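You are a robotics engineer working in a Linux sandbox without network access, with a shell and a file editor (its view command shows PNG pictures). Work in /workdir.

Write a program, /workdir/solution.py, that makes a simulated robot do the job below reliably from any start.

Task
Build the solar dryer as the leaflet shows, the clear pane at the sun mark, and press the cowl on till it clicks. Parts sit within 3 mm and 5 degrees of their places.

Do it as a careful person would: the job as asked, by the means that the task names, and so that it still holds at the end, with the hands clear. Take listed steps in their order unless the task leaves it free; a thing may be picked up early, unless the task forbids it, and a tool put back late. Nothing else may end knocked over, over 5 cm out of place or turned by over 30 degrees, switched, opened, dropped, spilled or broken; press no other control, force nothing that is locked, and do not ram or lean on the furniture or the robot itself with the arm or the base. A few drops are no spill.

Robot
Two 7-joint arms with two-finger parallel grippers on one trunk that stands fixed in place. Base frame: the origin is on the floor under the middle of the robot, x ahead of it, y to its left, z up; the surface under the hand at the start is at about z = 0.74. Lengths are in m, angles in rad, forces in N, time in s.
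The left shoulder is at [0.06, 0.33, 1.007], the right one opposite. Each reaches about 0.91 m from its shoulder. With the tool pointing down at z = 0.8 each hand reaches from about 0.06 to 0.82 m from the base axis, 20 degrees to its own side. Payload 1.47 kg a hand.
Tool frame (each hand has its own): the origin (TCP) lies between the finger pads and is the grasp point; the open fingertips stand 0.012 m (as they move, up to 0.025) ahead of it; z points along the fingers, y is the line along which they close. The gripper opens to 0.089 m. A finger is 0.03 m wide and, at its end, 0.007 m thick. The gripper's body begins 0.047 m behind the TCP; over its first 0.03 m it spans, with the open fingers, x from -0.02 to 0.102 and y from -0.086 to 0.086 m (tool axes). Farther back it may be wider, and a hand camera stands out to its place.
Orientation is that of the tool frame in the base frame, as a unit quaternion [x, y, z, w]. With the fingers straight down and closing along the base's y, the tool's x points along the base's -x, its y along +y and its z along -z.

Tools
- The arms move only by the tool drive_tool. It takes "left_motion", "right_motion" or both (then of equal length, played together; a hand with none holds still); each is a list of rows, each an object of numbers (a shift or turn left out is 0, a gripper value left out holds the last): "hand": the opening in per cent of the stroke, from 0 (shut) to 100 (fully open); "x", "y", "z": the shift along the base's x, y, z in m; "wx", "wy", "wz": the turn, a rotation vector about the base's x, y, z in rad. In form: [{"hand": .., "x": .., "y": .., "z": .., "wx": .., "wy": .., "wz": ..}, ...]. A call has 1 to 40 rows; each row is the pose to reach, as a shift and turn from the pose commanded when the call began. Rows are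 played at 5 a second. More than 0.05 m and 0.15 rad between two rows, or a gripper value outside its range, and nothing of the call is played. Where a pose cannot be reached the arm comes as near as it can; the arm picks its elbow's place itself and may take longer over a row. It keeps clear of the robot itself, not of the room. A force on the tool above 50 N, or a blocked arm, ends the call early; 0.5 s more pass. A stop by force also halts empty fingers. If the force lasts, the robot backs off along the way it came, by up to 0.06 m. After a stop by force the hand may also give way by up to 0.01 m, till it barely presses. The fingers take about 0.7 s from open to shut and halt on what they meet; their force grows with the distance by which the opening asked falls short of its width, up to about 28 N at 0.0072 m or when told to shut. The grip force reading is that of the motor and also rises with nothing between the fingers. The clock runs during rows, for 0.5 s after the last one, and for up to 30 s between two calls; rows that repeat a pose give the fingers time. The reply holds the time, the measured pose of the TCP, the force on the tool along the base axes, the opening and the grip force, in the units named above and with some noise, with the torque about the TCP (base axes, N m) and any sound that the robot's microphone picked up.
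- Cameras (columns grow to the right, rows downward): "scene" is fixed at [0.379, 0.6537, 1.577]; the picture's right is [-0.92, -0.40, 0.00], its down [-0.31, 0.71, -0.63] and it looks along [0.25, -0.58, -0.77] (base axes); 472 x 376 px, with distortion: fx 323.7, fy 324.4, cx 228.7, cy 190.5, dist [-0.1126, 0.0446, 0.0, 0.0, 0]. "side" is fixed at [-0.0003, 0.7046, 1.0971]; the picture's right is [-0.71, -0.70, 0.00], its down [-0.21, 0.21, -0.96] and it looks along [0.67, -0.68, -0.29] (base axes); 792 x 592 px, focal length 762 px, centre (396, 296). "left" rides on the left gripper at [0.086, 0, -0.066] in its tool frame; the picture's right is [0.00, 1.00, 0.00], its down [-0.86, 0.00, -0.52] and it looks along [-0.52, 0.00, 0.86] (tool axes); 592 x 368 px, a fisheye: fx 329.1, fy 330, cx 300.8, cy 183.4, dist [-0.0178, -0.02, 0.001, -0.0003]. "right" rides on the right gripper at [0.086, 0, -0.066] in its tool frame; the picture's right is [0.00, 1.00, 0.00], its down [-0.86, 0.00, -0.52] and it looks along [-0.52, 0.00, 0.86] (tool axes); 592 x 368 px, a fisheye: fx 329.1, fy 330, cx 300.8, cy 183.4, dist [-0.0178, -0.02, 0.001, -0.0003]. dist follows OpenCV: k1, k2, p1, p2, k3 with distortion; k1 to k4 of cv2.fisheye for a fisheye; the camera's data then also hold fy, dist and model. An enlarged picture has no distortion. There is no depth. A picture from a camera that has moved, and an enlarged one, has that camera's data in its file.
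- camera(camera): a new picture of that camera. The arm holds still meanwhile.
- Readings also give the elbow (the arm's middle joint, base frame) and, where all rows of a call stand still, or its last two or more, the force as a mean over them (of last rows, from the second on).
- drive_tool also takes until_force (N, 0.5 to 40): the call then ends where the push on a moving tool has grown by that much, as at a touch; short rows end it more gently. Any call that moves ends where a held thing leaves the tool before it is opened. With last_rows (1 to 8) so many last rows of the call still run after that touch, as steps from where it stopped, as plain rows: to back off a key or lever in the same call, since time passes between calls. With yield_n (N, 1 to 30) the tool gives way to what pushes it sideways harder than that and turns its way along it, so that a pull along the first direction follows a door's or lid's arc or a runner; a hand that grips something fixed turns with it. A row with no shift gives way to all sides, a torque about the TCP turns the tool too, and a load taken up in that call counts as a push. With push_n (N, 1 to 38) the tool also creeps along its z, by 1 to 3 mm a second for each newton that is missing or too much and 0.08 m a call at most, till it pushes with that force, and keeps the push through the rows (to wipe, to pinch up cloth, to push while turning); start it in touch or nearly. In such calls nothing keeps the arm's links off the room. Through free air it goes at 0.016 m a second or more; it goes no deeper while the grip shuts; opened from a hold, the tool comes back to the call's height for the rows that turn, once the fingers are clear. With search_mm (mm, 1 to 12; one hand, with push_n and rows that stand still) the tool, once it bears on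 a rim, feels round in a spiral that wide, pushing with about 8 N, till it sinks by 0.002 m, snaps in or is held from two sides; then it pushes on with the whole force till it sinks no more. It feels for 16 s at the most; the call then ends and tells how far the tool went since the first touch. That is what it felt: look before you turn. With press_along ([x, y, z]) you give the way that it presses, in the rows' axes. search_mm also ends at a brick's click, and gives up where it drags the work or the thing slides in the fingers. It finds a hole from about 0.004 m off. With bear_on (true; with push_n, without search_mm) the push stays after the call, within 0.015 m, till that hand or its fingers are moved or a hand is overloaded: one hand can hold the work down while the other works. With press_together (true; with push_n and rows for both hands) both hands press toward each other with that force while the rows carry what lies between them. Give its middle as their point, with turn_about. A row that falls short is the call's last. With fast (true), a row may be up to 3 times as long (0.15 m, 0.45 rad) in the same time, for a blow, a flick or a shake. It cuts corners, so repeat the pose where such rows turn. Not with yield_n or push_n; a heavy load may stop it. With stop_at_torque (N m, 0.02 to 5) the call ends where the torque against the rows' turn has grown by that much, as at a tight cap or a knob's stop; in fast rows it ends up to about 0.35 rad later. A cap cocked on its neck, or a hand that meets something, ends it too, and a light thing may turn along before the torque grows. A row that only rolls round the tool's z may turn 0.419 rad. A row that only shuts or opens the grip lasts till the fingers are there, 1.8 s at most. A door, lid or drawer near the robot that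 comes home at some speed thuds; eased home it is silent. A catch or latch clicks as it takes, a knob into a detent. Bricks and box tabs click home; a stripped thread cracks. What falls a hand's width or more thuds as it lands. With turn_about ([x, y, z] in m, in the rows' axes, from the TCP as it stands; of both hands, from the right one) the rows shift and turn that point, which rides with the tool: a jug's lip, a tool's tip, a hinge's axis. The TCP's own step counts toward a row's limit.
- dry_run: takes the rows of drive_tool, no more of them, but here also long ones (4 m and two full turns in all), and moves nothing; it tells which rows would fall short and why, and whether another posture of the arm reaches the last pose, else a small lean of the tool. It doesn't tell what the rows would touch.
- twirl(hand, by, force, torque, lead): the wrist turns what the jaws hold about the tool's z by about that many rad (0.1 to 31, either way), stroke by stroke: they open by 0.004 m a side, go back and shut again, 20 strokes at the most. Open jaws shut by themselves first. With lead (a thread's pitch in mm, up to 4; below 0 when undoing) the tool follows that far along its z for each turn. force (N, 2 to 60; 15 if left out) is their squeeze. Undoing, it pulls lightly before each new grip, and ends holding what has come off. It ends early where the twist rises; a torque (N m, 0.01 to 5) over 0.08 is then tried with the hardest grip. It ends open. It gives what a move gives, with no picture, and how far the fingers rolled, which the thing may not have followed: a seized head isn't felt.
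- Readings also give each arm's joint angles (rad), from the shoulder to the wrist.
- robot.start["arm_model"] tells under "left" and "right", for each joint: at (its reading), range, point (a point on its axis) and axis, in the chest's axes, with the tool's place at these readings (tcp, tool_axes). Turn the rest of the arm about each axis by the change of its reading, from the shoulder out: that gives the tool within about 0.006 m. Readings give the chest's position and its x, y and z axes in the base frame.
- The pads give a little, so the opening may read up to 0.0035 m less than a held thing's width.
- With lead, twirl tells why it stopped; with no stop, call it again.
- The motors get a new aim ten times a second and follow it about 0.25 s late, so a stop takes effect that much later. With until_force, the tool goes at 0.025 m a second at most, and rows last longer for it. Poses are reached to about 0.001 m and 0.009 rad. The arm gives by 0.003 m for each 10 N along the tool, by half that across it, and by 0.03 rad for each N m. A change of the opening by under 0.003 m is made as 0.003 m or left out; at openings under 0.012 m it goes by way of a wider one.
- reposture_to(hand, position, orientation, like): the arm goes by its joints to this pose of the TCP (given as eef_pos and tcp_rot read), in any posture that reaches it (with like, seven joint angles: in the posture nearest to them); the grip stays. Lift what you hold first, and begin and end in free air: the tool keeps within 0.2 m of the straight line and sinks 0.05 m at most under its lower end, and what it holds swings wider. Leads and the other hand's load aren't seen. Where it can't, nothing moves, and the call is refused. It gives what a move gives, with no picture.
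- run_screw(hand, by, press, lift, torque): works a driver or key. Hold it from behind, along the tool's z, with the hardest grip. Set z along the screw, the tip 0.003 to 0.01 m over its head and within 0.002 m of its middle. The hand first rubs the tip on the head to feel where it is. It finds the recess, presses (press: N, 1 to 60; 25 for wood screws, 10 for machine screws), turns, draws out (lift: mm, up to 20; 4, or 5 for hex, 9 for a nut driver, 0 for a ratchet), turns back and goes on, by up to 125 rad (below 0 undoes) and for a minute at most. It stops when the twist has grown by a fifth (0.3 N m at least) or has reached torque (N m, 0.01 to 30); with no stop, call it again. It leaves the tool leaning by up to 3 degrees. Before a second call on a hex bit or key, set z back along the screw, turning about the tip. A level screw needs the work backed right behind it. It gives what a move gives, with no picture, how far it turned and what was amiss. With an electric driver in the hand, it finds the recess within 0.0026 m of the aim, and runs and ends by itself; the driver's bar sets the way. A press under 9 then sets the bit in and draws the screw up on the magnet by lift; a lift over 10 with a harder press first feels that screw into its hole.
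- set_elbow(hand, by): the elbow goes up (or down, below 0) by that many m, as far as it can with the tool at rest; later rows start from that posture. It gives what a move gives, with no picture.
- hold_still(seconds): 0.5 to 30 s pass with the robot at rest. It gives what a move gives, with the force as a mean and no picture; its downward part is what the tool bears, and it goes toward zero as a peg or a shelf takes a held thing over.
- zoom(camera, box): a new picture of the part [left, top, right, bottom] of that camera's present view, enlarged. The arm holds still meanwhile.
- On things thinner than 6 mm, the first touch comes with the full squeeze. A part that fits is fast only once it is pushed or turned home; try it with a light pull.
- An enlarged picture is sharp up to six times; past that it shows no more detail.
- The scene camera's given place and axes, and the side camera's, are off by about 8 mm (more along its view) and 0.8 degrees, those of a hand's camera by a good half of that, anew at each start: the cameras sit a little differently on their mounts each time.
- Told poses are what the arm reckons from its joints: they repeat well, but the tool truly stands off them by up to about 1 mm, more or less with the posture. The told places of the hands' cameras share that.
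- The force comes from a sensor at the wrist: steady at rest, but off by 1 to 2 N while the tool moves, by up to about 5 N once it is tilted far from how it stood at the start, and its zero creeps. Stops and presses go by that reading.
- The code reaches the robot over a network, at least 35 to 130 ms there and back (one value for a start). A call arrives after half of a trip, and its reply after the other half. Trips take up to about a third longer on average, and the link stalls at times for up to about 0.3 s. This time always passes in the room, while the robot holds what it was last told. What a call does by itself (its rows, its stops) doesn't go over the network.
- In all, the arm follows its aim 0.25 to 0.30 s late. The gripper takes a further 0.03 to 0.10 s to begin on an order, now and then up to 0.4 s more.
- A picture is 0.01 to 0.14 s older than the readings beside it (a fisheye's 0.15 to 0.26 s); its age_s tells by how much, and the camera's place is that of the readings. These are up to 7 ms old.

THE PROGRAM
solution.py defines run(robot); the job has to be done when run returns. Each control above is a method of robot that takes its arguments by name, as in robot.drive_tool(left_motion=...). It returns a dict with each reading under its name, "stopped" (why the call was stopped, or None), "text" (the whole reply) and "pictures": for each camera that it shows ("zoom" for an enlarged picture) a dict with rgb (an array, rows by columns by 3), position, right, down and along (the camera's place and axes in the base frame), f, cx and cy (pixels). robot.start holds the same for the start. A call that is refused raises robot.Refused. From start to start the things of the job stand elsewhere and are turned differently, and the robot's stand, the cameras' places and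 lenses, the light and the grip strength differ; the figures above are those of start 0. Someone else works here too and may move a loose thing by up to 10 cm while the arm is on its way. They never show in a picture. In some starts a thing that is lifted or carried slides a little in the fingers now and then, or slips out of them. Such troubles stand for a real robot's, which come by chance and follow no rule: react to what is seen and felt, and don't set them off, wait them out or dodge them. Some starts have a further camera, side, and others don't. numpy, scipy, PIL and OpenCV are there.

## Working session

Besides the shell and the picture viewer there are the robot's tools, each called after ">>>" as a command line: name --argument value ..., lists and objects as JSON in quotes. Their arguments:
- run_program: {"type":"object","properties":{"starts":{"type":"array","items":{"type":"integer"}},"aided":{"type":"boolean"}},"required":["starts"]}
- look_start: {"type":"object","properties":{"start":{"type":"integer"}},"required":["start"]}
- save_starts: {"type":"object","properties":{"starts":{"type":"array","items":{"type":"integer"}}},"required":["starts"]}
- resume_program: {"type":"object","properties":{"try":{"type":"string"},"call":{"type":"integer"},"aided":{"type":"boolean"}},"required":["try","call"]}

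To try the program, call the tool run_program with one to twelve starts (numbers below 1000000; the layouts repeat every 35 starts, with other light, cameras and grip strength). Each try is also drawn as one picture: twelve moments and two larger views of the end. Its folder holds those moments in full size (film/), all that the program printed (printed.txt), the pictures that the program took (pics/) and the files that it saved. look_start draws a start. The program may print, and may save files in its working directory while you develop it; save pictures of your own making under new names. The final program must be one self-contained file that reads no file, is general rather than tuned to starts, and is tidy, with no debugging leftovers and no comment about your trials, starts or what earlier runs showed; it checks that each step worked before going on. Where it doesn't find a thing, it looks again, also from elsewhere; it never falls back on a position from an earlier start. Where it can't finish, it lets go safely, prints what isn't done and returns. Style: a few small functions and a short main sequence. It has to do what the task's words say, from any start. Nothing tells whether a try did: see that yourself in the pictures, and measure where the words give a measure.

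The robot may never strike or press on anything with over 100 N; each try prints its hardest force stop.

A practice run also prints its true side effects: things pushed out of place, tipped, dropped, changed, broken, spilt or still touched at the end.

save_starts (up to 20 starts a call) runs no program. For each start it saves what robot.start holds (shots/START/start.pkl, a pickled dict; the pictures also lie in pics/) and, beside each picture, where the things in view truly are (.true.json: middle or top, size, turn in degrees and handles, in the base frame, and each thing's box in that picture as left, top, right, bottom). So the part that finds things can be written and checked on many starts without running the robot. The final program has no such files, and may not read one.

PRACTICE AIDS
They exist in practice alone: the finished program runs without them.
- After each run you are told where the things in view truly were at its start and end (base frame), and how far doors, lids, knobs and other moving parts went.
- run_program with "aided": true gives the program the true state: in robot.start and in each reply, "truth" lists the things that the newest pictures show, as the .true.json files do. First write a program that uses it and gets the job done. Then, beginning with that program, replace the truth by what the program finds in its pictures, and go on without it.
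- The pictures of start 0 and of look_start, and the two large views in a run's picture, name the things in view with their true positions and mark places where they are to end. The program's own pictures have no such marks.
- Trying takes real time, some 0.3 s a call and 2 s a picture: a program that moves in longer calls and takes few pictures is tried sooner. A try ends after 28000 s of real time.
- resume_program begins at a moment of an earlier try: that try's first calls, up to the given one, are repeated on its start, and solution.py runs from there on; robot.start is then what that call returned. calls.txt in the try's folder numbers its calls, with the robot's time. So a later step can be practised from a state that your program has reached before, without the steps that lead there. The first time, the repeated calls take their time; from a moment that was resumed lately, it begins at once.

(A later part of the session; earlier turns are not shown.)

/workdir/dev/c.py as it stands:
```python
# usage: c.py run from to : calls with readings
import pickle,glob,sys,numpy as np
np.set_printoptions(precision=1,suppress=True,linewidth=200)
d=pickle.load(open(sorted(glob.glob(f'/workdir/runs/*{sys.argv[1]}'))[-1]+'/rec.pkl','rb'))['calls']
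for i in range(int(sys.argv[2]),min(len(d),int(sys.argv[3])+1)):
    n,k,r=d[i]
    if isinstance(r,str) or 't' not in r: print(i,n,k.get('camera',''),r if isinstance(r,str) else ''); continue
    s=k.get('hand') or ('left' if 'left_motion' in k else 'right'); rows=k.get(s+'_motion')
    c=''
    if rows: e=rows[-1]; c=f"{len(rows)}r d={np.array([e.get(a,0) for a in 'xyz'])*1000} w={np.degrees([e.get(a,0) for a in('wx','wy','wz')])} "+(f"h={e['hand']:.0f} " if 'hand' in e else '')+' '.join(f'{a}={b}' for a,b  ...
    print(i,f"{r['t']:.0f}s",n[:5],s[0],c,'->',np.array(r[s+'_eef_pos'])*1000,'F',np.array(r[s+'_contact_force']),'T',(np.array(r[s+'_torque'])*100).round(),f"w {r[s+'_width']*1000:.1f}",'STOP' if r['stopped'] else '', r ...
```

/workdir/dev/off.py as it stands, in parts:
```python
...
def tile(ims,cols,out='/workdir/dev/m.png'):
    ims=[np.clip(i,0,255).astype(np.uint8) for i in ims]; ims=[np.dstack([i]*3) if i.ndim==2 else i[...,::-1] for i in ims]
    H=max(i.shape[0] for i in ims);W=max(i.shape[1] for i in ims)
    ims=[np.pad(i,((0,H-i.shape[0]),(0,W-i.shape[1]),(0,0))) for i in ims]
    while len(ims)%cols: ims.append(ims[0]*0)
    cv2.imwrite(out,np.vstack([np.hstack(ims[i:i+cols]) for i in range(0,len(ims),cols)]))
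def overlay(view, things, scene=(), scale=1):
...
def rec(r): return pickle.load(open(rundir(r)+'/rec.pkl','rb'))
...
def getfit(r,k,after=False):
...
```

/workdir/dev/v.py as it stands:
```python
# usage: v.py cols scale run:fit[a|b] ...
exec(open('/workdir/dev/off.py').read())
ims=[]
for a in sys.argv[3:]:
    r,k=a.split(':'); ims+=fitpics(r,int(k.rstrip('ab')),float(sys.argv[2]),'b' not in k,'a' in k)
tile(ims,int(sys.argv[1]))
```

>>> run_program --starts '[1,4]' --aided true

```text
start 1: the program ran to its end; ended at 435 s after 311 calls; force stops 0; side effects: none; picture: runs/013_start1/film.png
truly, at the start (base frame, m): dryer base middle [0.549, -0.058, 0.753], turned -91.0 degrees; heat stone middle [0.666, 0.394, 0.751], turned -37.0 degrees; grooved post middle [0.392, 0.348, 0.829], turned -91.0 degrees; grooved post middle [0.447, 0.347, 0.829], turned 89.0 degrees; grooved post middle [0.502, 0.346, 0.829], turned -1.0 degrees; grooved post middle [0.557, 0.345, 0.829], turned -91.0 degrees; runner wall middle [0.627, 0.276, 0.813], turned 175.0 degrees; runner wall middle [0.613, 0.105, 0.813], turned -5.0 degrees; black panel middle [0.622, 0.213, 0.814], turned -5.0 degrees; clear pane middle [0.618, 0.165, 0.814], turned -5.0 degrees; drying sieve middle [0.422, 0.21, 0.749], turned -156.0 degrees; drying sieve middle [0.359, -0.271, 0.749], turned 62.0 degrees; dryer roof middle [0.576, -0.313, 0.753], turned -91.0 degrees; chimney pipe middle [0.374, -0.502, 0.775], turned 73.0 degrees; stem thermometer middle [0.576, -0.478, 0.761], turned -90.0 degrees; chimney cowl middle [0.75, -0.384, 0.76], turned 124.0 degrees
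truly, at the end (base frame, m): dryer base middle [0.549, -0.058, 0.753], turned -91.0 degrees; heat stone middle [0.55, -0.058, 0.773], turned -91.0 degrees; grooved post middle [0.486, 0.028, 0.831], turned -91.0 degrees; grooved post middle [0.616, 0.026, 0.831], turned 179.0 degrees; grooved post middle [0.483, -0.142, 0.831], turned -1.0 degrees; grooved post middle [0.613, -0.144, 0.831], turned 89.0 degrees; runner wall middle [0.627, 0.276, 0.813], turned 175.0 degrees; runner wall middle [0.613, 0.105, 0.813], turned -5.0 degrees; black panel middle [0.622, 0.213, 0.814], turned -5.0 degrees; clear pane middle [0.618, 0.165, 0.814], turned -5.0 degrees; drying sieve middle [0.422, 0.21, 0.749], turned -156.0 degrees; drying sieve middle [0.359, -0.271, 0.749], turned 62.0 degrees; dryer roof middle [0.576, -0.313, 0.753], turned -91.0 degrees; chimney pipe middle [0.374, -0.502, 0.775], turned 73.0 degrees; stem thermometer middle [0.576, -0.478, 0.761], turned -90.0 degrees; chimney cowl middle [0.75, -0.384, 0.76], turned 124.0 degrees
2s]   way z 0.952 0.952 n 21
[147 250s]   lookout 554.2 -316.5 925.6 -180.0 -79.0 100.0
[151 254s]     fit#93 base + lr 0.45 d= -0.6 0.3 -0.0 -0.0 -0.0 0.2
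[151 254s]     fit#94 base + l 0.80 d= -0.0 -0.5 -0.1 -0.2 -0.1 -0.1
[151 254s]     fit#95 base + r 0.68 d= -0.7 1.3 1.4 0.3 0.1 -0.2
[151 254s]     fit#96 post  lr 0.69 d= -0.0 0.0 1.2 -0.3 -0.0 -0.2
[158 264s]   IN post True rel goal 0.2 -0.0 0.8 0.1 -0.0 -0.2 F [-0.2  0.2  0.5] calls 7
[164 270s]     fit#97 base + lr 0.47 d= -0.2 0.5 -0.0 -0.0 -0.0 0.1
[164 270s]     fit#98 base + l 0.82 d= 0.2 -0.4 -0.1 -0.2 -0.2 -0.1
[164 270s]     fit#99 base + r 0.63 d= -1.3 1.1 0.8 0.3 0.3 -0.2
[164 270s]     fit#100 post  lr 0.77 d= 0.0 -0.1 -0.2 -0.1 -0.0 0.1
[164 270s]   SEATED post True 0.3 -0.2 0.6 0.1 -0.0 -0.1
[166 276s] MOUNT post
[166 276s]   plan post left cost 0.19 pick [392. 351. 900.] hd -91 tilt 10 put [486.  31. 900.] hd -91
[168 280s]   spot stand 0.62 474.8 346.8 740.0 -0.0 -0.0 179.2 moved 1
[169 280s]     fit#103 stand + l 0.71 d= 0.3 -0.1 -0.0 -0.0 -0.0 -0.4
[169 280s]     fit#104 post  l 0.77 d= 0.2 -0.1 -0.0 -0.1 0.1 -0.1
[169 280s]   plan post left cost 0.04 pick [392. 351. 900.] hd -91 tilt 10 put [486.  31. 900.] hd -91
[175 292s]   drawn True load 0.60
[175 292s]   took, width 0.0239
[175 292s]   way z 0.951 0.951 n 15
[179 298s]   lookout 438.2 -153.6 1007.2 -180.0 29.0 -120.0
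[182 302s]     fit#105 base + lr 0.52 d= -0.6 1.7 0.0 0.0 -0.0 0.2
[182 302s]     fit#106 base + l 0.75 d= -0.1 -1.6 0.1 -0.1 0.0 -0.1
[182 302s]     fit#107 base + r 0.66 d= 0.4 1.6 0.2 0.3 0.0 -0.0
[182 302s]     fit#108 post  lr 0.68 d= -0.6 -0.2 0.9 0.2 -0.1 0.2
[222 342s]   IN post False rel goal -3.5 -1.1 21.1 0.4 0.1 -0.1 F [ 1.3  0.1 -0.6] calls 40
[225 342s]     fit#109 base + lr 0.50 d= 0.1 1.4 0.0 0.0 -0.0 0.2
[225 342s]     fit#110 base + l 0.75 d= -0.2 -1.5 -0.2 -0.2 -0.0 -0.2
[225 342s]     fit#111 base + r 0.66 d= 0.5 1.7 0.4 0.3 0.0 -0.0
[225 342s]     fit#112 post  lr 0.56 d= -0.1 -0.2 1.9 -0.2 2.1 -0.1
[264 384s]   IN post False rel goal -2.2 -1.8 20.1 0.4 1.2 -0.2 F [ 0.5  0.2 -1. ] calls 39
[267 385s]     fit#113 base + lr 0.50 d= 0.2 1.6 0.0 0.0 -0.0 0.2
[267 385s]     fit#114 base + l 0.76 d= -0.2 -1.7 -0.0 -0.2 -0.0 -0.2
[267 385s]     fit#115 base + r 0.66 d= 0.6 1.7 0.3 0.3 -0.0 0.0
[267 385s]     fit#116 post  lr 0.59 d= 0.4 0.0 0.8 0.3 1.1 0.1
[306 424s]   IN post False rel goal -2.7 -1.9 20.1 0.3 1.2 -0.0 F [ 0.9  1.  -0.2] calls 39
Not finished: the post did not go in.
[311 435s] END

start 4: the program ran to its end; ended at 643 s after 374 calls; force stops 0; side effects: dryer sieve0 on the floor; picture: runs/013_start4/film.png
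truly, at the start (base frame, m): dryer base middle [0.557, -0.001, 0.753], turned -85.0 degrees; heat stone middle [0.52, 0.364, 0.751], turned -85.0 degrees; grooved post middle [0.607, 0.43, 0.829], turned -78.0 degrees; grooved post middle [0.66, 0.441, 0.829], turned 102.0 degrees; grooved post middle [0.714, 0.453, 0.829], turned 12.0 degrees; grooved post middle [0.768, 0.465, 0.829], turned -78.0 degrees; runner wall middle [0.73, 0.335, 0.813], turned 173.0 degrees; runner wall middle [0.711, 0.165, 0.813], turned -7.0 degrees; black panel middle [0.723, 0.273, 0.814], turned -7.0 degrees; clear pane middle [0.718, 0.225, 0.814], turned -7.0 degrees; drying sieve middle [0.461, 0.213, 0.749], turned 90.0 degrees; drying sieve middle [0.493, -0.218, 0.749], turned -93.0 degrees; dryer roof middle [0.675, -0.247, 0.753], turned -89.0 degrees; chimney pipe middle [0.834, -0.426, 0.775], turned 96.0 degrees; stem thermometer middle [0.654, -0.416, 0.761], turned 68.0 degrees; chimney cowl middle [0.741, -0.506, 0.76], turned -67.0 degrees
truly, at the end (base frame, m): dryer base middle [0.557, -0.001, 0.753], turned -85.0 degrees; heat stone middle [0.557, -0.001, 0.773], turned -85.0 degrees; grooved post middle [0.614, 0.09, 0.831], turned -175.0 degrees; grooved post middle [0.629, -0.08, 0.831], turned 95.0 degrees; grooved post middle [0.5, -0.092, 0.831], turned 5.0 degrees; grooved post middle [0.485, 0.078, 0.831], turned -85.0 degrees; runner wall middle [0.564, -0.076, 0.83], turned -175.0 degrees; runner wall middle [0.55, 0.074, 0.83], turned 5.0 degrees; black panel middle [0.621, 0.004, 0.83], turned -85.0 degrees; clear pane middle [0.718, 0.225, 0.814], turned -7.0 degrees; drying sieve middle [0.305, -0.013, 0.033], turned 3.0 degrees; drying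 sieve middle [0.493, -0.218, 0.749], turned -93.0 degrees; dryer roof middle [0.675, -0.247, 0.753], turned -89.0 degrees; chimney pipe middle [0.834, -0.426, 0.775], turned 96.0 degrees; stem thermometer middle [0.654, -0.416, 0.761], turned 68.0 degrees; chimney cowl middle [0.741, -0.506, 0.76], turned -67.0 degrees
True 0.8 0.7 -1.5 0.2 -0.0 -0.2
[289 481s] MOUNT lower sieve
[289 481s]   plan lower sieve right cost 0.85 pick [410. 211. 773.] hd 90 tilt 10 put [506.  -8. 839.] hd 95
[292 490s]   spot sieve 0.71 460.8 213.3 740.0 0.0 0.0 90.3 moved 1
[293 490s]     fit#161 sieve + r 0.52 d= 0.1 -0.4 -0.0 0.0 0.0 0.0
[293 490s]   plan lower sieve right cost 0.70 pick [410. 210. 773.] hd 90 tilt 10 put [506.  -8. 839.] hd 95
[298 501s]   took, width 0.0099
[298 501s]   way z 0.973 0.973 n 11
[302 509s]   lookout 556.0 -6.6 1037.7 180.0 5.0 0.0
[305 512s]     fit#162 base + rl 0.51 d= 0.6 0.2 0.0 0.0 0.0 0.1
[305 512s]     fit#163 base + r 0.62 d= -1.0 0.9 -0.1 0.1 -0.0 0.0
[305 512s]     fit#164 base + l 0.66 d= 0.8 -0.7 0.3 0.1 0.2 -0.1
[305 512s]     fit#165 post  rl 0.77 d= 0.0 0.1 0.0 0.0 -0.0 -0.1
[305 512s]     fit#166 post  rl 0.72 d= -0.0 -0.1 -0.0 -0.1 0.1 0.0
[305 512s]     fit#167 post  rl 0.58 d= -0.0 -0.1 0.0 -0.0 -0.1 -0.0
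[305 512s]     fit#168 post  rl 0.63 d= 0.1 -0.1 -0.0 0.0 -0.0 -0.1
[305 512s]     fit#169 sieve  rl 0.78 d= 0.7 -0.3 2.7 -0.1 -0.0 0.0
[322 548s]   IN lower sieve False rel goal 1.9 147.9 5.1 -0.3 0.3 0.2 F [ 0.4  0.  -1. ] calls 17
[325 549s]     fit#170 base + rl 0.40 d= 0.9 -0.8 0.0 0.0 0.0 0.0
[325 549s]     fit#171 base + r 0.55 d= -1.0 0.5 0.3 -0.0 -0.1 -0.0
[325 549s]     fit#172 base + l 0.53 d= 1.2 -0.2 0.6 0.1 0.1 -0.2
[325 549s]     fit#173 post  rl 0.77 d= -0.2 0.2 -0.0 0.0 0.0 -0.0
[325 549s]     fit#174 post  rl 0.59 d= 0.3 -0.2 -0.1 0.0 0.2 -0.0
[325 549s]     fit#175 post  rl 0.54 d= -0.0 0.0 -0.0 -0.0 0.0 0.0
[325 549s]     fit#176 post  rl 0.61 d= 0.8 0.1 -0.0 -0.0 0.1 0.1
[325 549s]     fit#177 sieve  rl 0.72 d= -0.2 0.1 -0.5 -0.1 0.1 -0.1
[345 587s]   IN lower sieve False rel goal 1.8 148.9 4.5 0.3 -0.2 0.2 F [ 0.   0.1 -1.5] calls 20
[348 588s]     fit#178 base + rl 0.49 d= 0.8 -0.3 0.0 0.0 0.0 0.0
[348 588s]     fit#179 base + r 0.54 d= -0.5 0.3 -0.0 0.1 -0.1 0.1
[348 588s]     fit#180 base + l 0.61 d= 1.0 0.0 1.0 0.0 0.1 -0.2
[348 588s]     fit#181 post  rl 0.78 d= -0.2 0.2 -0.0 0.0 0.0 -0.1
[348 588s]     fit#182 post  rl 0.65 d= -0.1 -0.1 -0.0 0.0 0.0 -0.0
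[348 588s]     fit#183 post  rl 0.53 d= 0.0 -0.0 -0.0 -0.0 0.0 0.0
[348 588s]     fit#184 post  rl 0.63 d= 0.1 -0.1 -0.0 0.0 0.0 -0.1
[348 588s]     fit#185 sieve  rl 0.77 d= -0.3 -0.4 0.2 -0.2 -0.3 -0.0
[369 634s]   IN lower sieve False rel goal 0.9 147.7 4.7 -0.1 -0.5 0.0 F [ 0.1 -0.1 -1.1] calls 21
Not finished: the lower sieve did not go in.
[374 643s] END
```

```bash
cd /workdir && cat > dev/l.sh <<'E'
#!/bin/bash
# usage: l.sh run [from-call] [to-call] : compact log
d=$(ls -d /workdir/runs/*$1 | tail -1)
awk -v a=${2:-0} -v b=${3:-99999} '{n=substr($1,2)+0; if ($1 !~ /^\[/ || (n>=a && n<=b)) print}' $d/printed.txt | cut -c1-150 | sed 's/  */ /g; s/-0\.0\b/0/g; s/ 0\.0\b/ 0/g'
E
chmod +x dev/l.sh; dev/l.sh 013_start4 42 290 | grep -E 'MOUNT|IN |SEATED|drawn|lookout|stopped|SOUND' ; python dev/c.py 013_start4 306 322; python dev/c.py 013_start1 183 196
```

```text
[42 61s] MOUNT stone
[58 100s] lookout 407.2 -55.3 974.9 -180.0 29.0 -160.0
[65 110s] IN stone True rel goal 0 -0.3 0.5 -0.2 -0.2 0.3 F [ 0.4 0.1 -2. ] calls 3
[71 115s] SEATED stone True -0.3 0.5 -1.1 0.1 0.2 0
[73 120s] MOUNT post
[86 138s] drawn True load 0.30
[91 149s] lookout 630.8 -255.8 926.2 -180.0 -79.0 100.0
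[100 161s] IN post True rel goal -0.1 -0.3 0.5 0 -0.1 0.1 F [-1.1 1.2 4.7] calls 5
[106 168s] SEATED post True -0.4 0.1 0.6 0.2 0.1 0.5
[108 172s] MOUNT post
[120 190s] drawn True load 0.30
[125 200s] lookout 557.5 -112.5 1008.3 -180.0 29.0 -100.0
[135 214s] IN post True rel goal -0.3 0.3 0.7 -0.2 -0.1 -0.2 F [0.3 0.5 0.3] calls 7
[141 220s] SEATED post True -0.3 0.4 0.5 -0.1 -0.1 -0.2
[142 225s] MOUNT post
[152 240s] drawn True load 0.60
[157 252s] lookout 565.8 -261.9 925.0 -180.0 -79.0 100.0
[166 266s] IN post True rel goal -0.3 0.1 1.6 0 0.1 0 F [ 0.6 -0.4 0.4] calls 5
[172 271s] SEATED post True -0.4 -0.1 1.1 -0.1 0.1 0.2
[174 277s] MOUNT post
[183 292s] drawn True load 0.70
[188 303s] lookout 600.7 -99.3 1007.7 180.0 29.0 -60.0
[196 316s] IN post True rel goal 0.3 0.1 0.8 0 0.1 0.1 F [ 0.6 0.2 -0.1] calls 5
[202 322s] SEATED post True 0.4 0 0.7 0 0.1 0.5
[203 326s] MOUNT right runner wall
[212 341s] drawn True load 0.10
[216 350s] lookout 597.9 -254.1 987.8 -180.0 -79.0 100.0
[226 369s] IN right runner wall True rel goal 0.1 -0.7 -0.7 -0.1 0 -0.1 F [0.6 0.5 3.3] calls 7
[232 375s] SEATED right runner wall True 0.2 -0.1 -1.5 -0.3 0 -0.2
[233 379s] MOUNT left runner wall
[243 395s] drawn True load 0.90
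[246 401s] lookout 581.2 -120.9 1070.2 180.0 29.0 -80.0
[253 418s] IN left runner wall True rel goal -0.7 -0.3 -1.1 -0.2 -0.1 -0.3 F [-0.3 0.5 3.2] calls 4
[259 424s] SEATED left runner wall True -1.0 -0.5 -1.4 -0.6 -0.1 -0.1
[260 429s] MOUNT black panel
[269 445s] drawn True load 0.60
[272 452s] lookout 428.9 1.8 1069.9 180.0 29.0 180.0
[282 470s] IN black panel True rel goal 0.5 0.4 -1.0 0.4 0.1 -0.1 F [ 0.1 -0.8 3.4] calls 7
[288 477s] SEATED black panel True 0.8 0.7 -1.5 0.2 0 -0.2
[289 481s] MOUNT lower sieve
306 515s drive r 1r d=[ 1.6 -0.8  2.8] w=[-0.   0.1  0.1] until_force=6 -> [359.7 -20.7 846.2] F [ 0.2  0.  -1.3] T [ 0.  7. -1.] w 9.9  
307 516s drive r 1r d=[ 0.  -0.8 -0.1] w=[0. 0. 0.] until_force=6 -> [360.3 -21.9 846.1] F [ 0.2 -0.4 -1.1] T [ 6.  7. -2.] w 9.9  
308 516s drive r 1r d=[-0.4  0.2  0.1] w=[0. 0. 0.] until_force=6 -> [359.1 -22.4 846. ] F [ 0.3 -0.3 -1.1] T [ 5.  9. -1.] w 9.9  
309 517s drive r 1r d=[0.6 0.6 0.1] w=[0. 0. 0.] until_force=6 -> [360.4 -21.7 846. ] F [ 0.2 -0.2 -1.1] T [ 3.  6. -2.] w 9.9  
310 521s drive r 15r d=[29.4  2.7  0.2] w=[0. 0. 0.] until_force=4 -> [389.  -18.7 846.4] F [ 0.1 -0.1 -1.2] T [ 2.  6. -2.] w 9.9  
311 526s drive r 24r d=[117.5  10.4   0.1] w=[0. 0. 0.] until_force=5 -> [495.4  -9.7 846.3] F [-0.1 -0.2 -1.1] T [ 3.  3. -2.] w 9.9  
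312 528s drive r 10r d=[-135.9  -11.5    0.1] w=[-0.  -0.  -0.2]  -> [358.8 -21.  846.5] F [ 0.3  0.  -1.1] T [ 0.  9. -2.] w 9.9  
313 529s drive r 1r d=[ 0.1 -1.2  0. ] w=[0. 0. 0.] until_force=6 -> [359.5 -21.9 846.4] F [ 0.6 -0.1 -1.1] T [ 3. 12. -1.] w 9.9  
314 530s drive r 1r d=[ 0.3 -0.5 -0.2] w=[0. 0. 0.] until_force=6 -> [359.9 -22.9 846.4] F [ 0.4 -0.2 -1.2] T [ 3. 10. -1.] w 9.9  
315 531s drive r 1r d=[-0.   0.3 -0.2] w=[0. 0. 0.] until_force=6 -> [359.4 -22.1 846.4] F [ 0.1 -0.2 -0.8] T [ 3.  5. -2.] w 9.9  
316 532s drive r 1r d=[ 0.4 -0.3 -0.2] w=[0. 0. 0.] until_force=6 -> [359.9 -22.9 846.2] F [ 0.1 -0.2 -0.9] T [ 3.  5. -2.] w 9.9  
317 535s drive r 16r d=[29.9  3.   0. ] w=[0. 0. 0.] until_force=4 -> [379.6 -20.5 845.8] F [-0.9 -0.3 -1.3] T [ 2. 10. -9.] w 9.9 STOP 
318 536s drive r 2r d=[-19.8  -1.6  -0. ] w=[0. 0. 0.]  -> [359.2 -22.5 845.8] F [ 0.6 -0.4 -1.5] T [ 7. 13. -1.] w 9.9  
319 537s drive r 1r d=[-0.2  2.4 -0. ] w=[0. 0. 0.] until_force=6 -> [359.7 -19.9 845.8] F [ 0.5 -0.1 -1. ] T [ 2. 12. -1.] w 9.9  
320 540s drive r 15r d=[29.8  2.5  0.3] w=[0. 0. 0.] until_force=4 -> [389.5 -17.4 846.9] F [ 0.2 -0.3 -1.6] T [ 5.  6. -1.] w 9.9  
321 545s drive r 24r d=[117.5  10.4   0.1] w=[0. 0. 0.] until_force=5 -> [493.1  -8.4 846.6] F [ 0.3 -0.3 -1. ] T [ 4.  7. -1.] w 9.9  
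322 548s drive r 9r d=[-133.1  -11.9   -0.4] w=[-0.1  0.   0.3]  -> [359.5 -19.5 846. ] F [ 0.4  0.  -1. ] T [ 0. 11.  0.] w 9.9  
183 305s drive l 3r d=[ -0.4  -0.5 -10.7] w=[0.2 0.2 0.2] until_force=6 -> [486.2  30.3 919. ] F [-0.3  0.2  0.1] T [-4. -4.  1.] w 23.9  
184 306s drive l 1r d=[-0.7  0.7 -0.3] w=[0. 0. 0.] until_force=6 -> [485.4  31.2 918.8] F [-0.1  0.4 -0.1] T [-6. -4.  0.] w 23.9  
185 307s drive l 9r d=[-0.1 -0.  -8.1] w=[0. 0. 0.] until_force=4 -> [485.6  31.1 918.8] F [-0.4  0.4  0.2] T [-1.  4.  0.] w 23.9 STOP 
186 308s drive l 1r d=[0. 0. 4.] w=[0. 0. 0.]  -> [485.1  31.3 923.4] F [-0.1  0.2 -0.4] T [-4. -2.  0.] w 23.9  
187 309s drive l 2r d=[-0.6  0.5 -4.1] w=[0. 0. 0.] until_force=6 -> [484.8  32.2 918.7] F [0.6 0.1 0.5] T [ -9. -12.   0.] w 23.9  
188 310s drive l 1r d=[-0.  -0.4 -0. ] w=[0. 0. 0.] until_force=6 -> [484.8  32.2 918.7] F [0.6 0.1 0.6] T [-10. -11.   0.] w 23.9  
189 311s drive l 1r d=[-0.  -0.4 -0. ] w=[0. 0. 0.] until_force=6 -> [486.   31.3 918.9] F [ 1.4  0.  -0.9] T [ -8. -23.   0.] w 23.9  
190 311s drive l 1r d=[-0.3 -0.1 -0.2] w=[0. 0. 0.] until_force=6 -> [485.   31.3 918.9] F [ 1.7  0.3 -0.2] T [ -1. -32.  -1.] w 23.9  
191 313s drive l 9r d=[-0.2 -0.1 -8.2] w=[0. 0. 0.] until_force=4 -> [484.8  30.6 918.9] F [0.1 0.4 0.7] T [-3. -8.  0.] w 23.9 STOP 
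192 314s drive l 1r d=[0. 0. 4.] w=[0. 0. 0.]  -> [485.3  31.7 923.5] F [ 1.1  0.  -0.5] T [ -3. -25.  -2.] w 23.9  
193 315s drive l 2r d=[ 0.4 -1.5 -4.2] w=[0. 0. 0.] until_force=6 -> [485.1  29.8 919. ] F [ 0.5  1.1 -0.3] T [ 11. -21.  -1.] w 23.9  
194 315s drive l 1r d=[ 0.9 -0.7 -0.3] w=[0. 0. 0.] until_force=6 -> [485.8  29.4 919.1] F [-0.2  1.9  2.2] T [13. -6. -2.] w 23.9  
195 316s drive l 1r d=[ 0.7 -0.4 -0.3] w=[0. 0. 0.] until_force=6 -> [486.2  29.2 919.1] F [-0.7  2.   3. ] T [18.  3. -3.] w 23.9  
196 317s drive l 1r d=[ 0.7 -0.6 -0.3] w=[0. 0. 0.] until_force=6 -> [487.   28.3 919.1] F [-0.6  1.7  3.3] T [13.  3. -3.] w 23.9  
```

```bash
cd /workdir && python dev/v.py 4 0.75 013_start1:108a 013_start4:169a
```

```text
(no output)
```

View /workdir/dev/m.png

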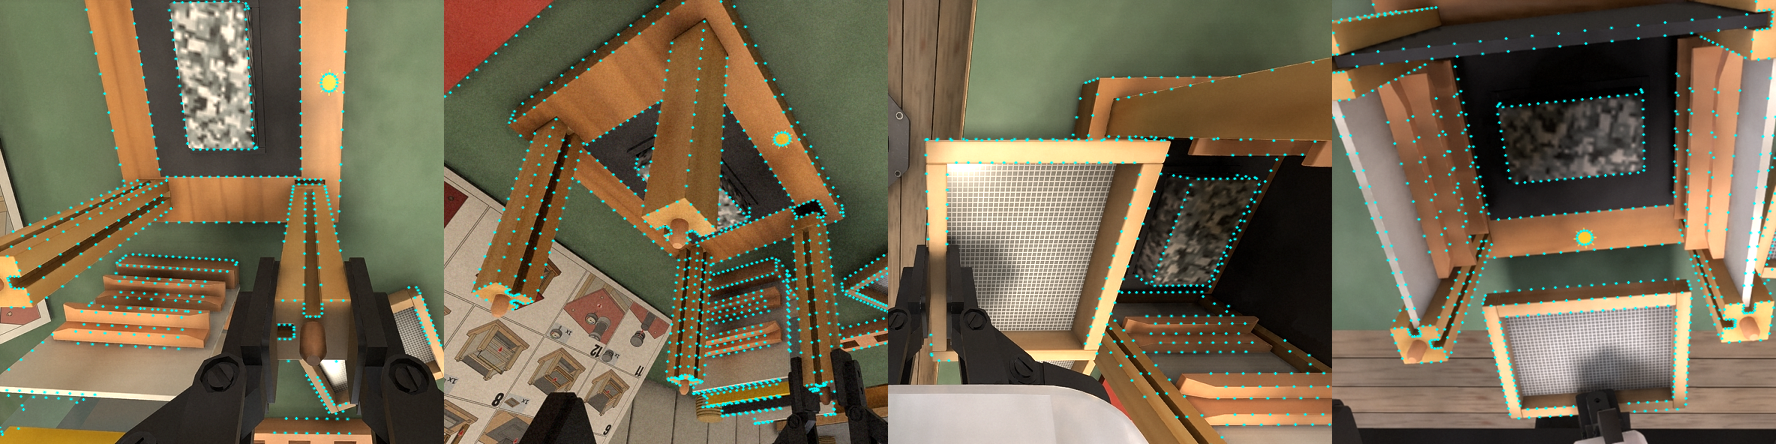

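```bash
cd /workdir && python dev/c.py 013_start1 185 185 t;  python dev/c.py 013_start1 188 188 t; python dev/c.py 013_start4 311 311 t; python dev/c.py 013_start4 317 317 t; python dev/c.py 013_start4 220 227; python dev/c.py 013_start4 209 212 
```

```text
185 307s drive l 9r d=[-0.1 -0.  -8.1] w=[0. 0. 0.] until_force=4 -> [485.6  31.1 918.8] F [-0.4  0.4  0.2] T [-1.  4.  0.] w 23.9 STOP t: 307.2
left_eef_pos: [0.4856, 0.0311, 0.9188]
left_tcp_rot: [-0.699, 0.71, -0.061, -0.064]
left_contact_force: [-0.4, 0.4, 0.2]
left_torque: [-0.01, 0.04, 0.0]
left_width: 0.0239
left_gripper_force: 27.8
left_joint angles: [0.136, 0.169, 0.442, 2.026, 0.105, 0.874, -1.082]
left_elbow: [0.152, 0.295, 1.2879]
right_eef_pos: [0.4381, -0.1535, 1.0071]
right_tcp_rot: [-0.483, 0.839, 0.125, 0.216]
right_contact_force: [0.1, 0.2, -0.2]
right_torque: [-0.03, 0.0, -0.02]
right_width: 0.0889
right_gripper_force: 0.2
right_joint angles: [0.276, -0.461, 0.024, 2.508, 0.504, 0.775, 2.089]
right_elbow: [-0.0209, -0.351, 1.2931]
left joints allow a turn about the tool's z of: [2.618, -4.189]
chest position: [0.0, -0.0001, 1.0068]
chest axes: [[1.0, 0.0, 0.0], [0.0, 1.0, 0.0], [0.0, 0.0, 1.0]]
stopped in row 4 (left hand): the force on the tool changed by as much as was asked; the commanded pose now lies on the row's line, as far along as the tool got
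188 310s drive l 1r d=[-0.  -0.4 -0. ] w=[0. 0. 0.] until_force=6 -> [484.8  32.2 918.7] F [0.6 0.1 0.6] T [-10. -11.   0.] w 23.9  t: 309.8
left_eef_pos: [0.4848, 0.0322, 0.9187]
left_tcp_rot: [-0.698, 0.71, -0.062, -0.064]
left_contact_force: [0.6, 0.1, 0.6]
left_torque: [-0.1, -0.11, 0.0]
left_width: 0.0239
left_gripper_force: 27.7
left_joint angles: [0.134, 0.162, 0.442, 2.037, 0.108, 0.867, -1.087]
left_elbow: [0.15, 0.2951, 1.289]
right_eef_pos: [0.4381, -0.1535, 1.0071]
right_tcp_rot: [-0.483, 0.839, 0.125, 0.216]
right_contact_force: [0.0, 0.3, -0.2]
right_torque: [-0.03, -0.01, -0.03]
right_width: 0.0889
right_gripper_force: 0.0
right_joint angles: [0.276, -0.461, 0.026, 2.508, 0.504, 0.775, 2.089]
right_elbow: [-0.0209, -0.351, 1.2931]
left joints allow a turn about the tool's z of: [2.618, -4.189]
chest position: [0.0, -0.0001, 1.0068]
chest axes: [[1.0, 0.0, 0.0], [0.0, 1.0, 0.0], [0.0, 0.0, 1.0]]
311 526s drive r 24r d=[117.5  10.4   0.1] w=[0. 0. 0.] until_force=5 -> [495.4  -9.7 846.3] F [-0.1 -0.2 -1.1] T [ 3.  3. -2.] w 9.9  t: 526.0
left_eef_pos: [0.5564, -0.007, 1.0376]
left_tcp_rot: [0.999, -0.001, -0.044, 0.0]
left_contact_force: [0.0, -0.1, -0.6]
left_torque: [0.02, 0.01, 0.0]
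left_width: 0.0887
left_gripper_force: 0.0
left_joint angles: [0.555, 0.539, 0.033, 1.089, 0.031, 1.587, 0.581]
left_elbow: [0.2249, 0.2249, 1.231]
right_eef_pos: [0.4954, -0.0097, 0.8463]
right_tcp_rot: [0.671, 0.736, 0.059, -0.065]
right_contact_force: [-0.1, -0.2, -1.1]
right_torque: [0.03, 0.03, -0.02]
right_width: 0.0099
right_gripper_force: 27.9
right_joint angles: [0.709, 0.332, -0.127, 2.007, 0.293, 0.74, -1.285]
right_elbow: [0.174, -0.2411, 1.267]
right hand out of reach, approached as far as the arm can: row 23 (row 23: the arm would meet the other arm; short by 0.007 m and 0.0 rad)
right joints allow a turn about the tool's z of: [1.047, -1.92]
chest position: [-0.0001, 0.0001, 1.007]
chest axes: [[1.0, 0.0, 0.0], [0.0, 1.0, 0.0], [0.0, 0.0, 1.0]]
317 535s drive r 16r d=[29.9  3.   0. ] w=[0. 0. 0.] until_force=4 -> [379.6 -20.5 845.8] F [-0.9 -0.3 -1.3] T [ 2. 10. -9.] w 9.9 STOP t: 534.9
left_eef_pos: [0.5564, -0.007, 1.0376]
left_tcp_rot: [0.999, -0.001, -0.044, 0.0]
left_contact_force: [0.0, 0.1, -0.5]
left_torque: [-0.01, 0.0, 0.0]
left_width: 0.0887
left_gripper_force: 0.1
left_joint angles: [0.555, 0.539, 0.033, 1.089, 0.031, 1.587, 0.581]
left_elbow: [0.2249, 0.2249, 1.231]
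right_eef_pos: [0.3796, -0.0205, 0.8458]
right_tcp_rot: [0.675, 0.733, 0.06, -0.066]
right_contact_force: [-0.9, -0.3, -1.3]
right_torque: [0.02, 0.1, -0.09]
right_width: 0.0099
right_gripper_force: 28.0
right_joint angles: [0.785, 0.047, -0.059, 2.403, 0.258, 0.602, -1.133]
right_elbow: [0.1089, -0.2859, 1.2971]
right joints allow a turn about the tool's z of: [4.189, -1.92]
chest position: [-0.0001, 0.0001, 1.007]
chest axes: [[1.0, 0.0, 0.0], [0.0, 1.0, 0.0], [0.0, 0.0, 1.0]]
stopped in row 13 (right hand): the force on the tool changed by as much as was asked; the commanded pose now lies on the row's line, as far along as the tool got
220 356s drive l 3r d=[  0.6   0.3 -10.8] w=[-0.  -0.1 -0.1] until_force=6 -> [ 558.8  -85.1 1044.8] F [ 0.6  0.1 -0.6] T [-3.  8.  1.] w 4.1  
221 357s drive l 1r d=[-0.5 -0.2  0.4] w=[0. 0. 0.] until_force=6 -> [ 558.   -85.9 1045.6] F [ 0.3  0.2 -0.9] T [-5.  1.  0.] w 4.1  
222 357s drive l 1r d=[ 0.1  0.4 -0.3] w=[0. 0. 0.] until_force=6 -> [ 558.1  -85.8 1045.3] F [ 0.4  0.2 -0.7] T [-4.  4.  0.] w 4.1  
223 358s drive l 1r d=[ 0.   0.3 -0. ] w=[0. 0. 0.] until_force=6 -> [ 558.4  -84.5 1045.2] F [ 0.3  0.1 -0.9] T [-1.  2.  1.] w 4.1  
224 360s drive l 8r d=[-0.2 -0.7 -8. ] w=[0. 0. 0.] until_force=4 -> [ 557.8  -85.3 1037.5] F [ 0.4  0.3 -1.1] T [-5.  2.  1.] w 4.1  
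225 366s drive l 26r d=[   0.    0. -129.] w=[0. 0. 0.] until_force=9 -> [558.2 -85.5 907.9] F [ 0.5 -0.1 -1. ] T [-1.  5.  2.] w 4.1  
226 369s drive l 9r d=[ 0.  0. -8.] w=[0. 0. 0.] until_force=6 -> [558.8 -85.8 903.6] F [0.6 0.5 3.3] T [ 1. 21.  0.] w 4.1  
227 370s drive l 3r d=[0. 0. 0.] w=[0. 0. 0.] h=18  -> [558.5 -85.8 903.7] F [ 0.3  0.  -0.3] T [-2.  3.  2.] w 16.0  
209 335s drive l 10r d=[  0.1   0.2 -45.1] w=[0. 0. 0.] until_force=7 -> [724.5 330.4 886.3] F [ 0.3  0.1 -0.3] T [-3.  2.  1.] w 25.8  
210 337s drive l 5r d=[0. 0. 0.] w=[0. 0. 0.] h=0  -> [724.2 330.4 887.1] F [ 0.2  0.1 -0.3] T [-2.  3.  6.] w 4.1  
211 338s drive l 3r d=[-0.9 -8.4  0.2] w=[ 3.4 -0.4 -0. ]  -> [723.8 322.7 887.7] F [ 0.   0.3 -0.6] T [-5. -4.  0.] w 4.1  
212 341s drive l 11r d=[ 0.  0. 21.] w=[0. 0. 0.]  -> [723.3 322.5 908.5] F [ 0.6 -0.1 -0.7] T [-1.  6.  1.] w 4.1  
```

```bash
cd /workdir && python dev/c.py 013_start1 172 180;  python dev/c.py 013_start1 305 311; python - <<'E'
exec(open('/workdir/dev/off.py').read())
ims=[]
for k in (108,112):
    f=getfit('013_start1',k,True); v=f.views[1]
    o=overlay(v,[f.thing,f.scene[0]],f.scene,3); r=cv2.resize(v.image,None,fx=3,fy=3,interpolation=cv2.INTER_CUBIC)
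    ims+=[r[700:1776,1300:1776]*1.3,o[700:1776,1300:1776]]
tile(ims,4)
E
```

```text
172 286s drive l 10r d=[ -0.1   0.1 -45.1] w=[0. 0. 0.] until_force=7 -> [391.7 351.2 900.3] F [-0.3  0.2  0. ] T [-5. -4.  0.] w 38.0  
173 288s drive l 5r d=[0. 0. 0.] w=[0. 0. 0.] h=0  -> [391.7 351.2 900.5] F [-0.2  0.2  0.3] T [-4. -1.  0.] w 23.9  
174 289s drive l 1r d=[-0.5  0.2  0.2] w=[-0.1 -0.1 -0.1]  -> [391.7 351.2 900.5] F [-0.2  0.4  0.2] T [-6. -2.  0.] w 23.9  
175 292s drive l 11r d=[ 0.  0. 21.] w=[0. 0. 0.]  -> [391.1 351.7 921.6] F [-0.3  0.5 -0.7] T [-9. -3. -1.] w 23.9  
176 293s drive l 2r d=[ 0.  0. 30.] w=[0. 0. 0.]  -> [390.6 351.6 951.2] F [ 0.   0.4 -0.5] T [-6.  0. -1.] w 23.9  
177 295s drive l 10r d=[  81.3 -274.5    0. ] w=[-0.2  0.2  0.3]  -> [472.9  76.5 951.6] F [ 0.   0.2 -0.3] T [-5.  0. -1.] w 23.9  
178 296s drive l 2r d=[ 13.6 -45.7   0. ] w=[-0.   0.   0.1]  -> [486.5  30.5 951.7] F [0.1 0.  0. ] T [ 0.  2. -1.] w 23.9  
179 298s drive l 5r d=[  0.    0.  -22.2] w=[-0. -0. -0.] until_force=6 -> [486.5  31.3 929.2] F [ 0.   0.4 -0.5] T [-7.  0.  0.] w 23.9  
180 302s repos r  -> [ 438.  -153.4 1006.8] F [ 0.1  0.3 -0.3] T [-3.  0. -1.] w 88.9  
305 423s drive l 8r d=[-0.1  0.  -8. ] w=[0. 0. 0.] until_force=4 -> [483.7  30.9 920.5] F [1.3 0.4 0.5] T [ -2. -22.  -1.] w 23.9 STOP 
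306 424s drive l 1r d=[0. 0. 4.] w=[0. 0. 0.]  -> [483.2  31.  924.3] F [ 0.9  1.  -0.2] T [  0. -15.  -1.] w 23.9  
307 425s drive l 2r d=[ 3.2  1.3 11.2] w=[0. 0. 0.]  -> [485.5  32.2 935.6] F [-0.3  0.3 -0.8] T [-5. -4.  1.] w 23.9  
308 427s drive l 3r d=[ 0.   0.  86.8] w=[0. 0. 0.]  -> [ 486.    32.3 1022.2] F [-0.3  0.4 -0.7] T [-7. -4.  2.] w 23.9  
309 428s drive l 3r d=[0. 0. 0.] w=[0. 0. 0.] h=100  -> [ 486.    32.1 1022.5] F [-0.4  0.3  0. ] T [-6. -7.  2.] w 88.9  
310 431s repos l  -> [ 350.5  519.4 1150.2] F [-0.2  0.5  0. ] T [-7. -1. -3.] w 88.9  
311 435s repos r  -> [ 350.  -520.5 1150.5] F [-0.2  0.2 -0.1] T [-1. -2. -4.] w 88.9  
```

View /workdir/dev/m.png

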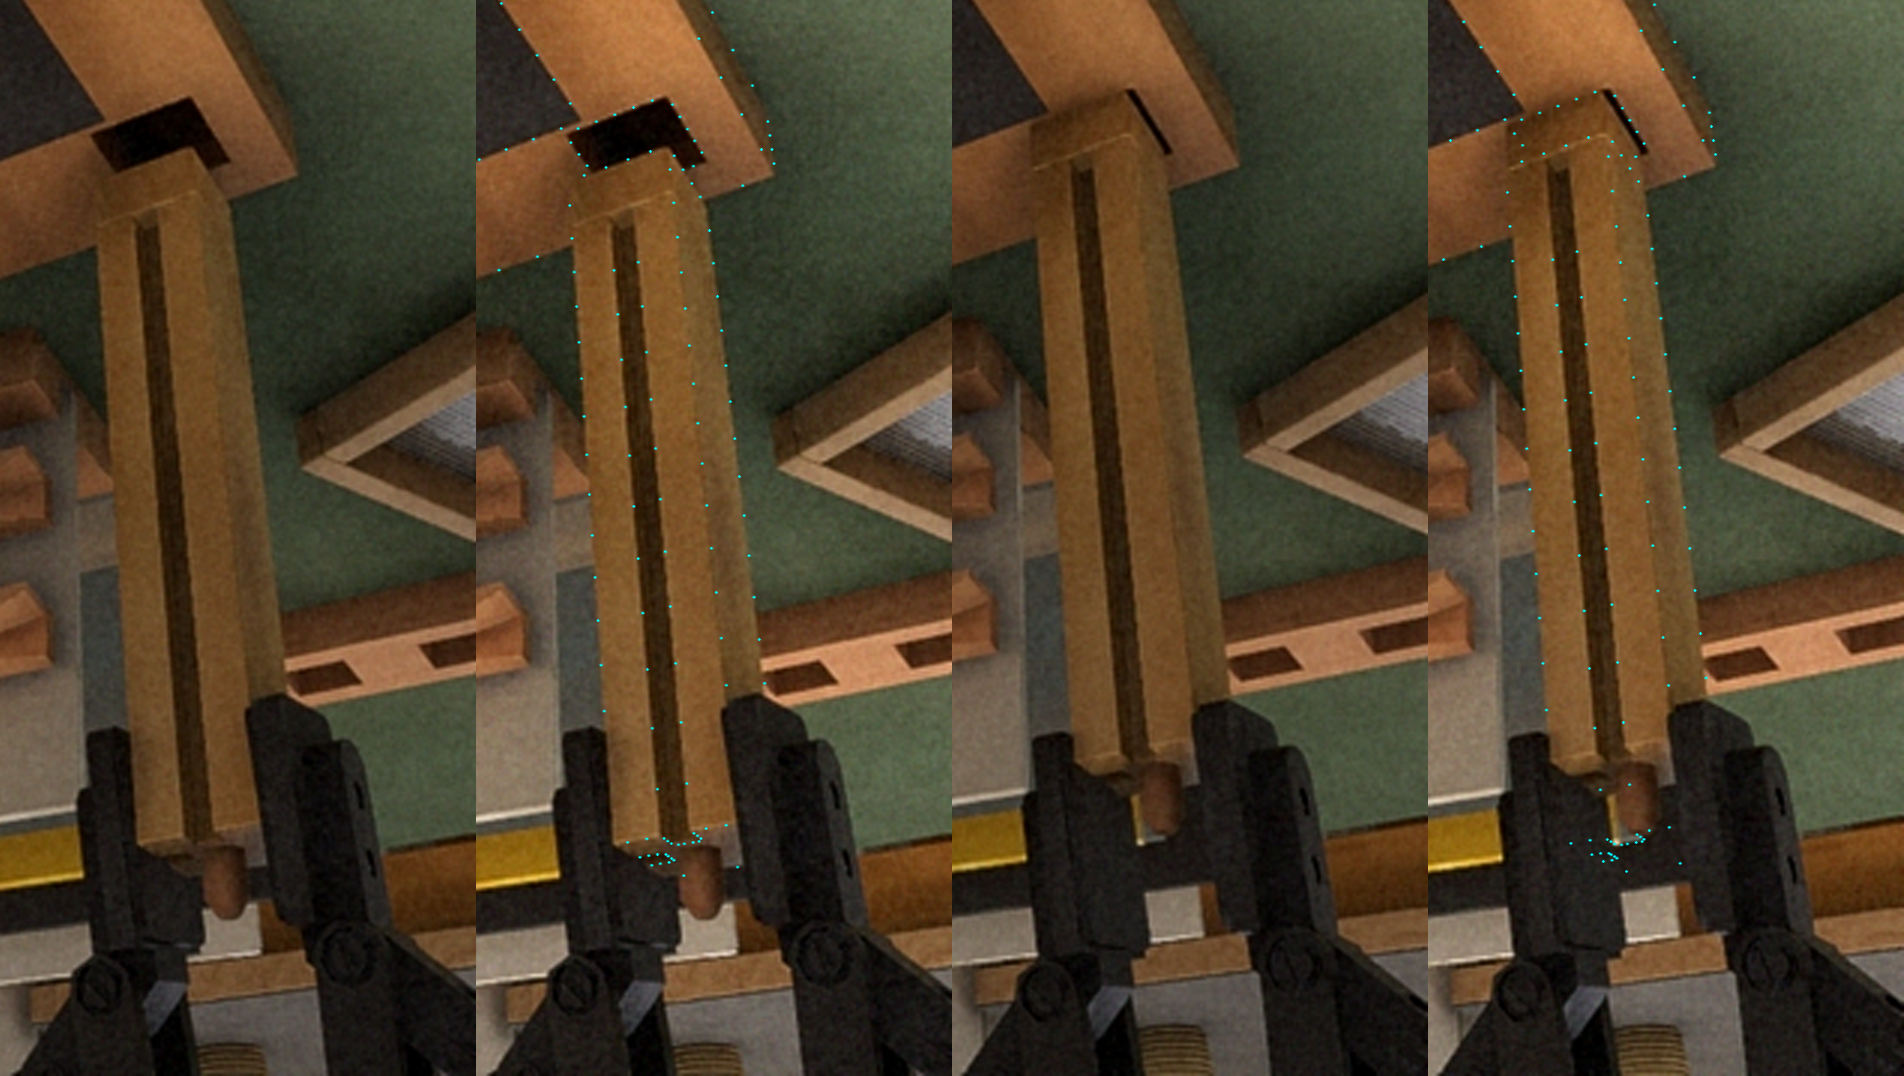

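```bash
cd /workdir && sed -n 60,85p dev/off.py; python - <<'E'
exec(open('/workdir/dev/off.py').read())
R=rec('013_start4')
print([(i,f['n'],f['scene'][f['thing']][0]) for i,f in enumerate(R['fits'][:30])])
t=R['calls'][0][2]['truth']
for x in t: print({k:v for k,v in x.items() if k not in('boxes','box')})
E
```

```text
        M=[]
        for i,v in enumerate(views):
            P,D=pts(x,i); t=Thing(sh(x),Tv(x,i)); eye=v.eye[:3,3]; uv=v.project(P)
            seen=v.inside(uv)&~t.hides(P,eye,-.0003)
            for o in [*others,*v.hands]: seen&=~o.hides(P,eye,.001)
            al=v.project(P+1e-5*D)-uv; al/=np.linalg.norm(al,axis=1,keepdims=True); ac=al[:,::-1]*[-1,1]
            steps=np.arange(-2*reach-2,2*reach+3)[None,:,None]/2
            strip=np.mean([v.sample((uv+k*al)[:,None]+steps*ac[:,None]) for k in range(-3,4)],0)
            c=np.linalg.norm(strip[:,4:]-strip[:,:-4],axis=2); off=(np.arange(1,c.shape[1]-1)-c.shape[1]//2)/2
            pk=np.where((c[:,1:-1]>=c[:,:-2])&(c[:,1:-1]>c[:,2:]),np.minimum(c[:,1:-1],40),0)
            b=np.argmax(pk/(1+(off/(reach/2))**2),1); r=np.arange(len(b))
            a_,b_,c_=c[r,b],c[r,b+1],c[r,b+2]; o=off[b]+np.clip((a_-c_)/(a_-2*b_+c_-1e-9),-1,1)/4
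            M.append((uv+ac*o[:,None],ac,seen&(pk[r,b]>7)))
        def f(x): return np.concatenate([((v.project(pts(x,i)[0])-q)*n).sum(1)[ok] for i,(v,(q,n,ok)) in enumerate(zip(views,M))]+[x[K:]/sig,(x[:K]-x0)/8])
        r=least_squares(f,x,loss='cauchy',f_scale=max(.4,reach/6),x_scale='jac',max_nfev=15,diff_step=None); x=r.x
    print({k:round(float(v),2) for k,v in zip(names,x)},'med',np.median(abs(r.fun)).round(2),'inl',(abs(r.fun)<1).mean().round(2))
    for i in range(len(views)): print('   ',show(inv(T0[i])@Tv(x,i)))
    return [overlay(v,[Thing(sh(x),Tv(x,i))],others) for i,v in enumerate(views)]
def fixed_line(a,b,pitch=5):
    a,b=np.array(a,float),np.array(b,float); L=np.linalg.norm(b-a); n=10
    return np.hstack([a+(b-a)*((np.arange(n)[:,None]+.75)/(n+.5)),np.tile((b-a)/L,(n,1))])
import json
def loadpic(png,arm):
    j=json.load(open(png[:-4]+'.json')); j['rgb']=cv2.imread(png)[...,::-1].copy(); return View(j,arm)
def shot(s):
    st=pickle.load(open(f'/workdir/shots/{s}/start.pkl','rb')); r=FakeRobot(st); TT={}
[(0, 16, 'base'), (1, 16, 'base'), (2, 16, 'base'), (3, 18, 'base'), (4, 18, 'base'), (5, 20, 'base'), (6, 20, 'base'), (7, 22, 'base'), (8, 22, 'base'), (9, 24, 'base'), (10, 24, 'base'), (11, 26, 'base'), (12, 26, 'base'), (13, 28, 'base'), (14, 28, 'base'), (15, 31, 'base'), (16, 31, 'base'), (17, 33, 'base'), (18, 33, 'base'), (19, 35, 'base'), (20, 35, 'base'), (21, 37, 'base'), (22, 37, 'base'), (23, 39, 'base'), (24, 39, 'base'), (25, 41, 'base'), (26, 41, 'base'), (27, 42, 'roof'), (28, 42, 'roof'), (29, 42, 'roof')]
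{'name': 'dryer base', 'centre': [0.557, -0.001, 0.753], 'size': [0.22, 0.18, 0.026], 'yaw': -85.0, 'tilt': 0, 'foot_top_z': [0.74, 0.766]}
{'name': 'heat stone', 'centre': [0.52, 0.364, 0.751], 'size': [0.09, 0.048, 0.022], 'yaw': -85.0, 'tilt': 0, 'foot_top_z': [0.74, 0.762]}
{'name': 'grooved post', 'centre': [0.607, 0.43, 0.829], 'size': [0.024, 0.024, 0.166], 'yaw': -78.0, 'tilt': 0, 'foot_top_z': [0.746, 0.912]}
{'name': 'grooved post', 'centre': [0.66, 0.441, 0.829], 'size': [0.024, 0.024, 0.166], 'yaw': 102.0, 'tilt': 0, 'foot_top_z': [0.746, 0.912]}
{'name': 'grooved post', 'centre': [0.714, 0.453, 0.829], 'size': [0.024, 0.024, 0.166], 'yaw': 12.0, 'tilt': 0, 'foot_top_z': [0.746, 0.912]}
{'name': 'grooved post', 'centre': [0.768, 0.465, 0.829], 'size': [0.024, 0.024, 0.166], 'yaw': -78.0, 'tilt': 0, 'foot_top_z': [0.746, 0.912]}
{'name': 'runner wall', 'centre': [0.73, 0.335, 0.813], 'size': [0.116, 0.024, 0.136], 'yaw': 173.0, 'tilt': 4, 'foot_top_z': [0.745, 0.882]}
{'name': 'runner wall', 'centre': [0.711, 0.165, 0.813], 'size': [0.116, 0.024, 0.136], 'yaw': -7.0, 'tilt': 4, 'foot_top_z': [0.745, 0.882]}
{'name': 'black panel', 'centre': [0.723, 0.273, 0.814], 'size': [0.156, 0.004, 0.136], 'yaw': -7.0, 'tilt': 1, 'foot_top_z': [0.746, 0.882]}
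{'name': 'clear pane', 'centre': [0.718, 0.225, 0.814], 'size': [0.156, 0.004, 0.136], 'yaw': -7.0, 'tilt': 1, 'foot_top_z': [0.746, 0.882]}
{'name': 'drying sieve', 'centre': [0.461, 0.213, 0.749], 'size': [0.143, 0.112, 0.018], 'yaw': 90.0, 'tilt': 0, 'foot_top_z': [0.74, 0.758]}
{'name': 'drying sieve', 'centre': [0.493, -0.218, 0.749], 'size': [0.143, 0.112, 0.018], 'yaw': -93.0, 'tilt': 0, 'foot_top_z': [0.74, 0.758]}
{'name': 'dryer roof', 'centre': [0.675, -0.247, 0.753], 'size': [0.22, 0.18, 0.026], 'yaw': -89.0, 'tilt': 0, 'foot_top_z': [0.74, 0.766]}
{'name': 'chimney pipe', 'centre': [0.834, -0.426, 0.775], 'size': [0.034, 0.034, 0.07], 'yaw': 96.0, 'tilt': 0, 'foot_top_z': [0.74, 0.81]}
{'name': 'stem thermometer', 'centre': [0.654, -0.416, 0.761], 'size': [0.038, 0.038, 0.041], 'yaw': 68.0, 'tilt': 0, 'foot_top_z': [0.74, 0.781]}
{'name': 'chimney cowl', 'centre': [0.741, -0.506, 0.76], 'size': [0.05, 0.05, 0.041], 'yaw': -67.0, 'tilt': 0, 'foot_top_z': [0.74, 0.781]}
```

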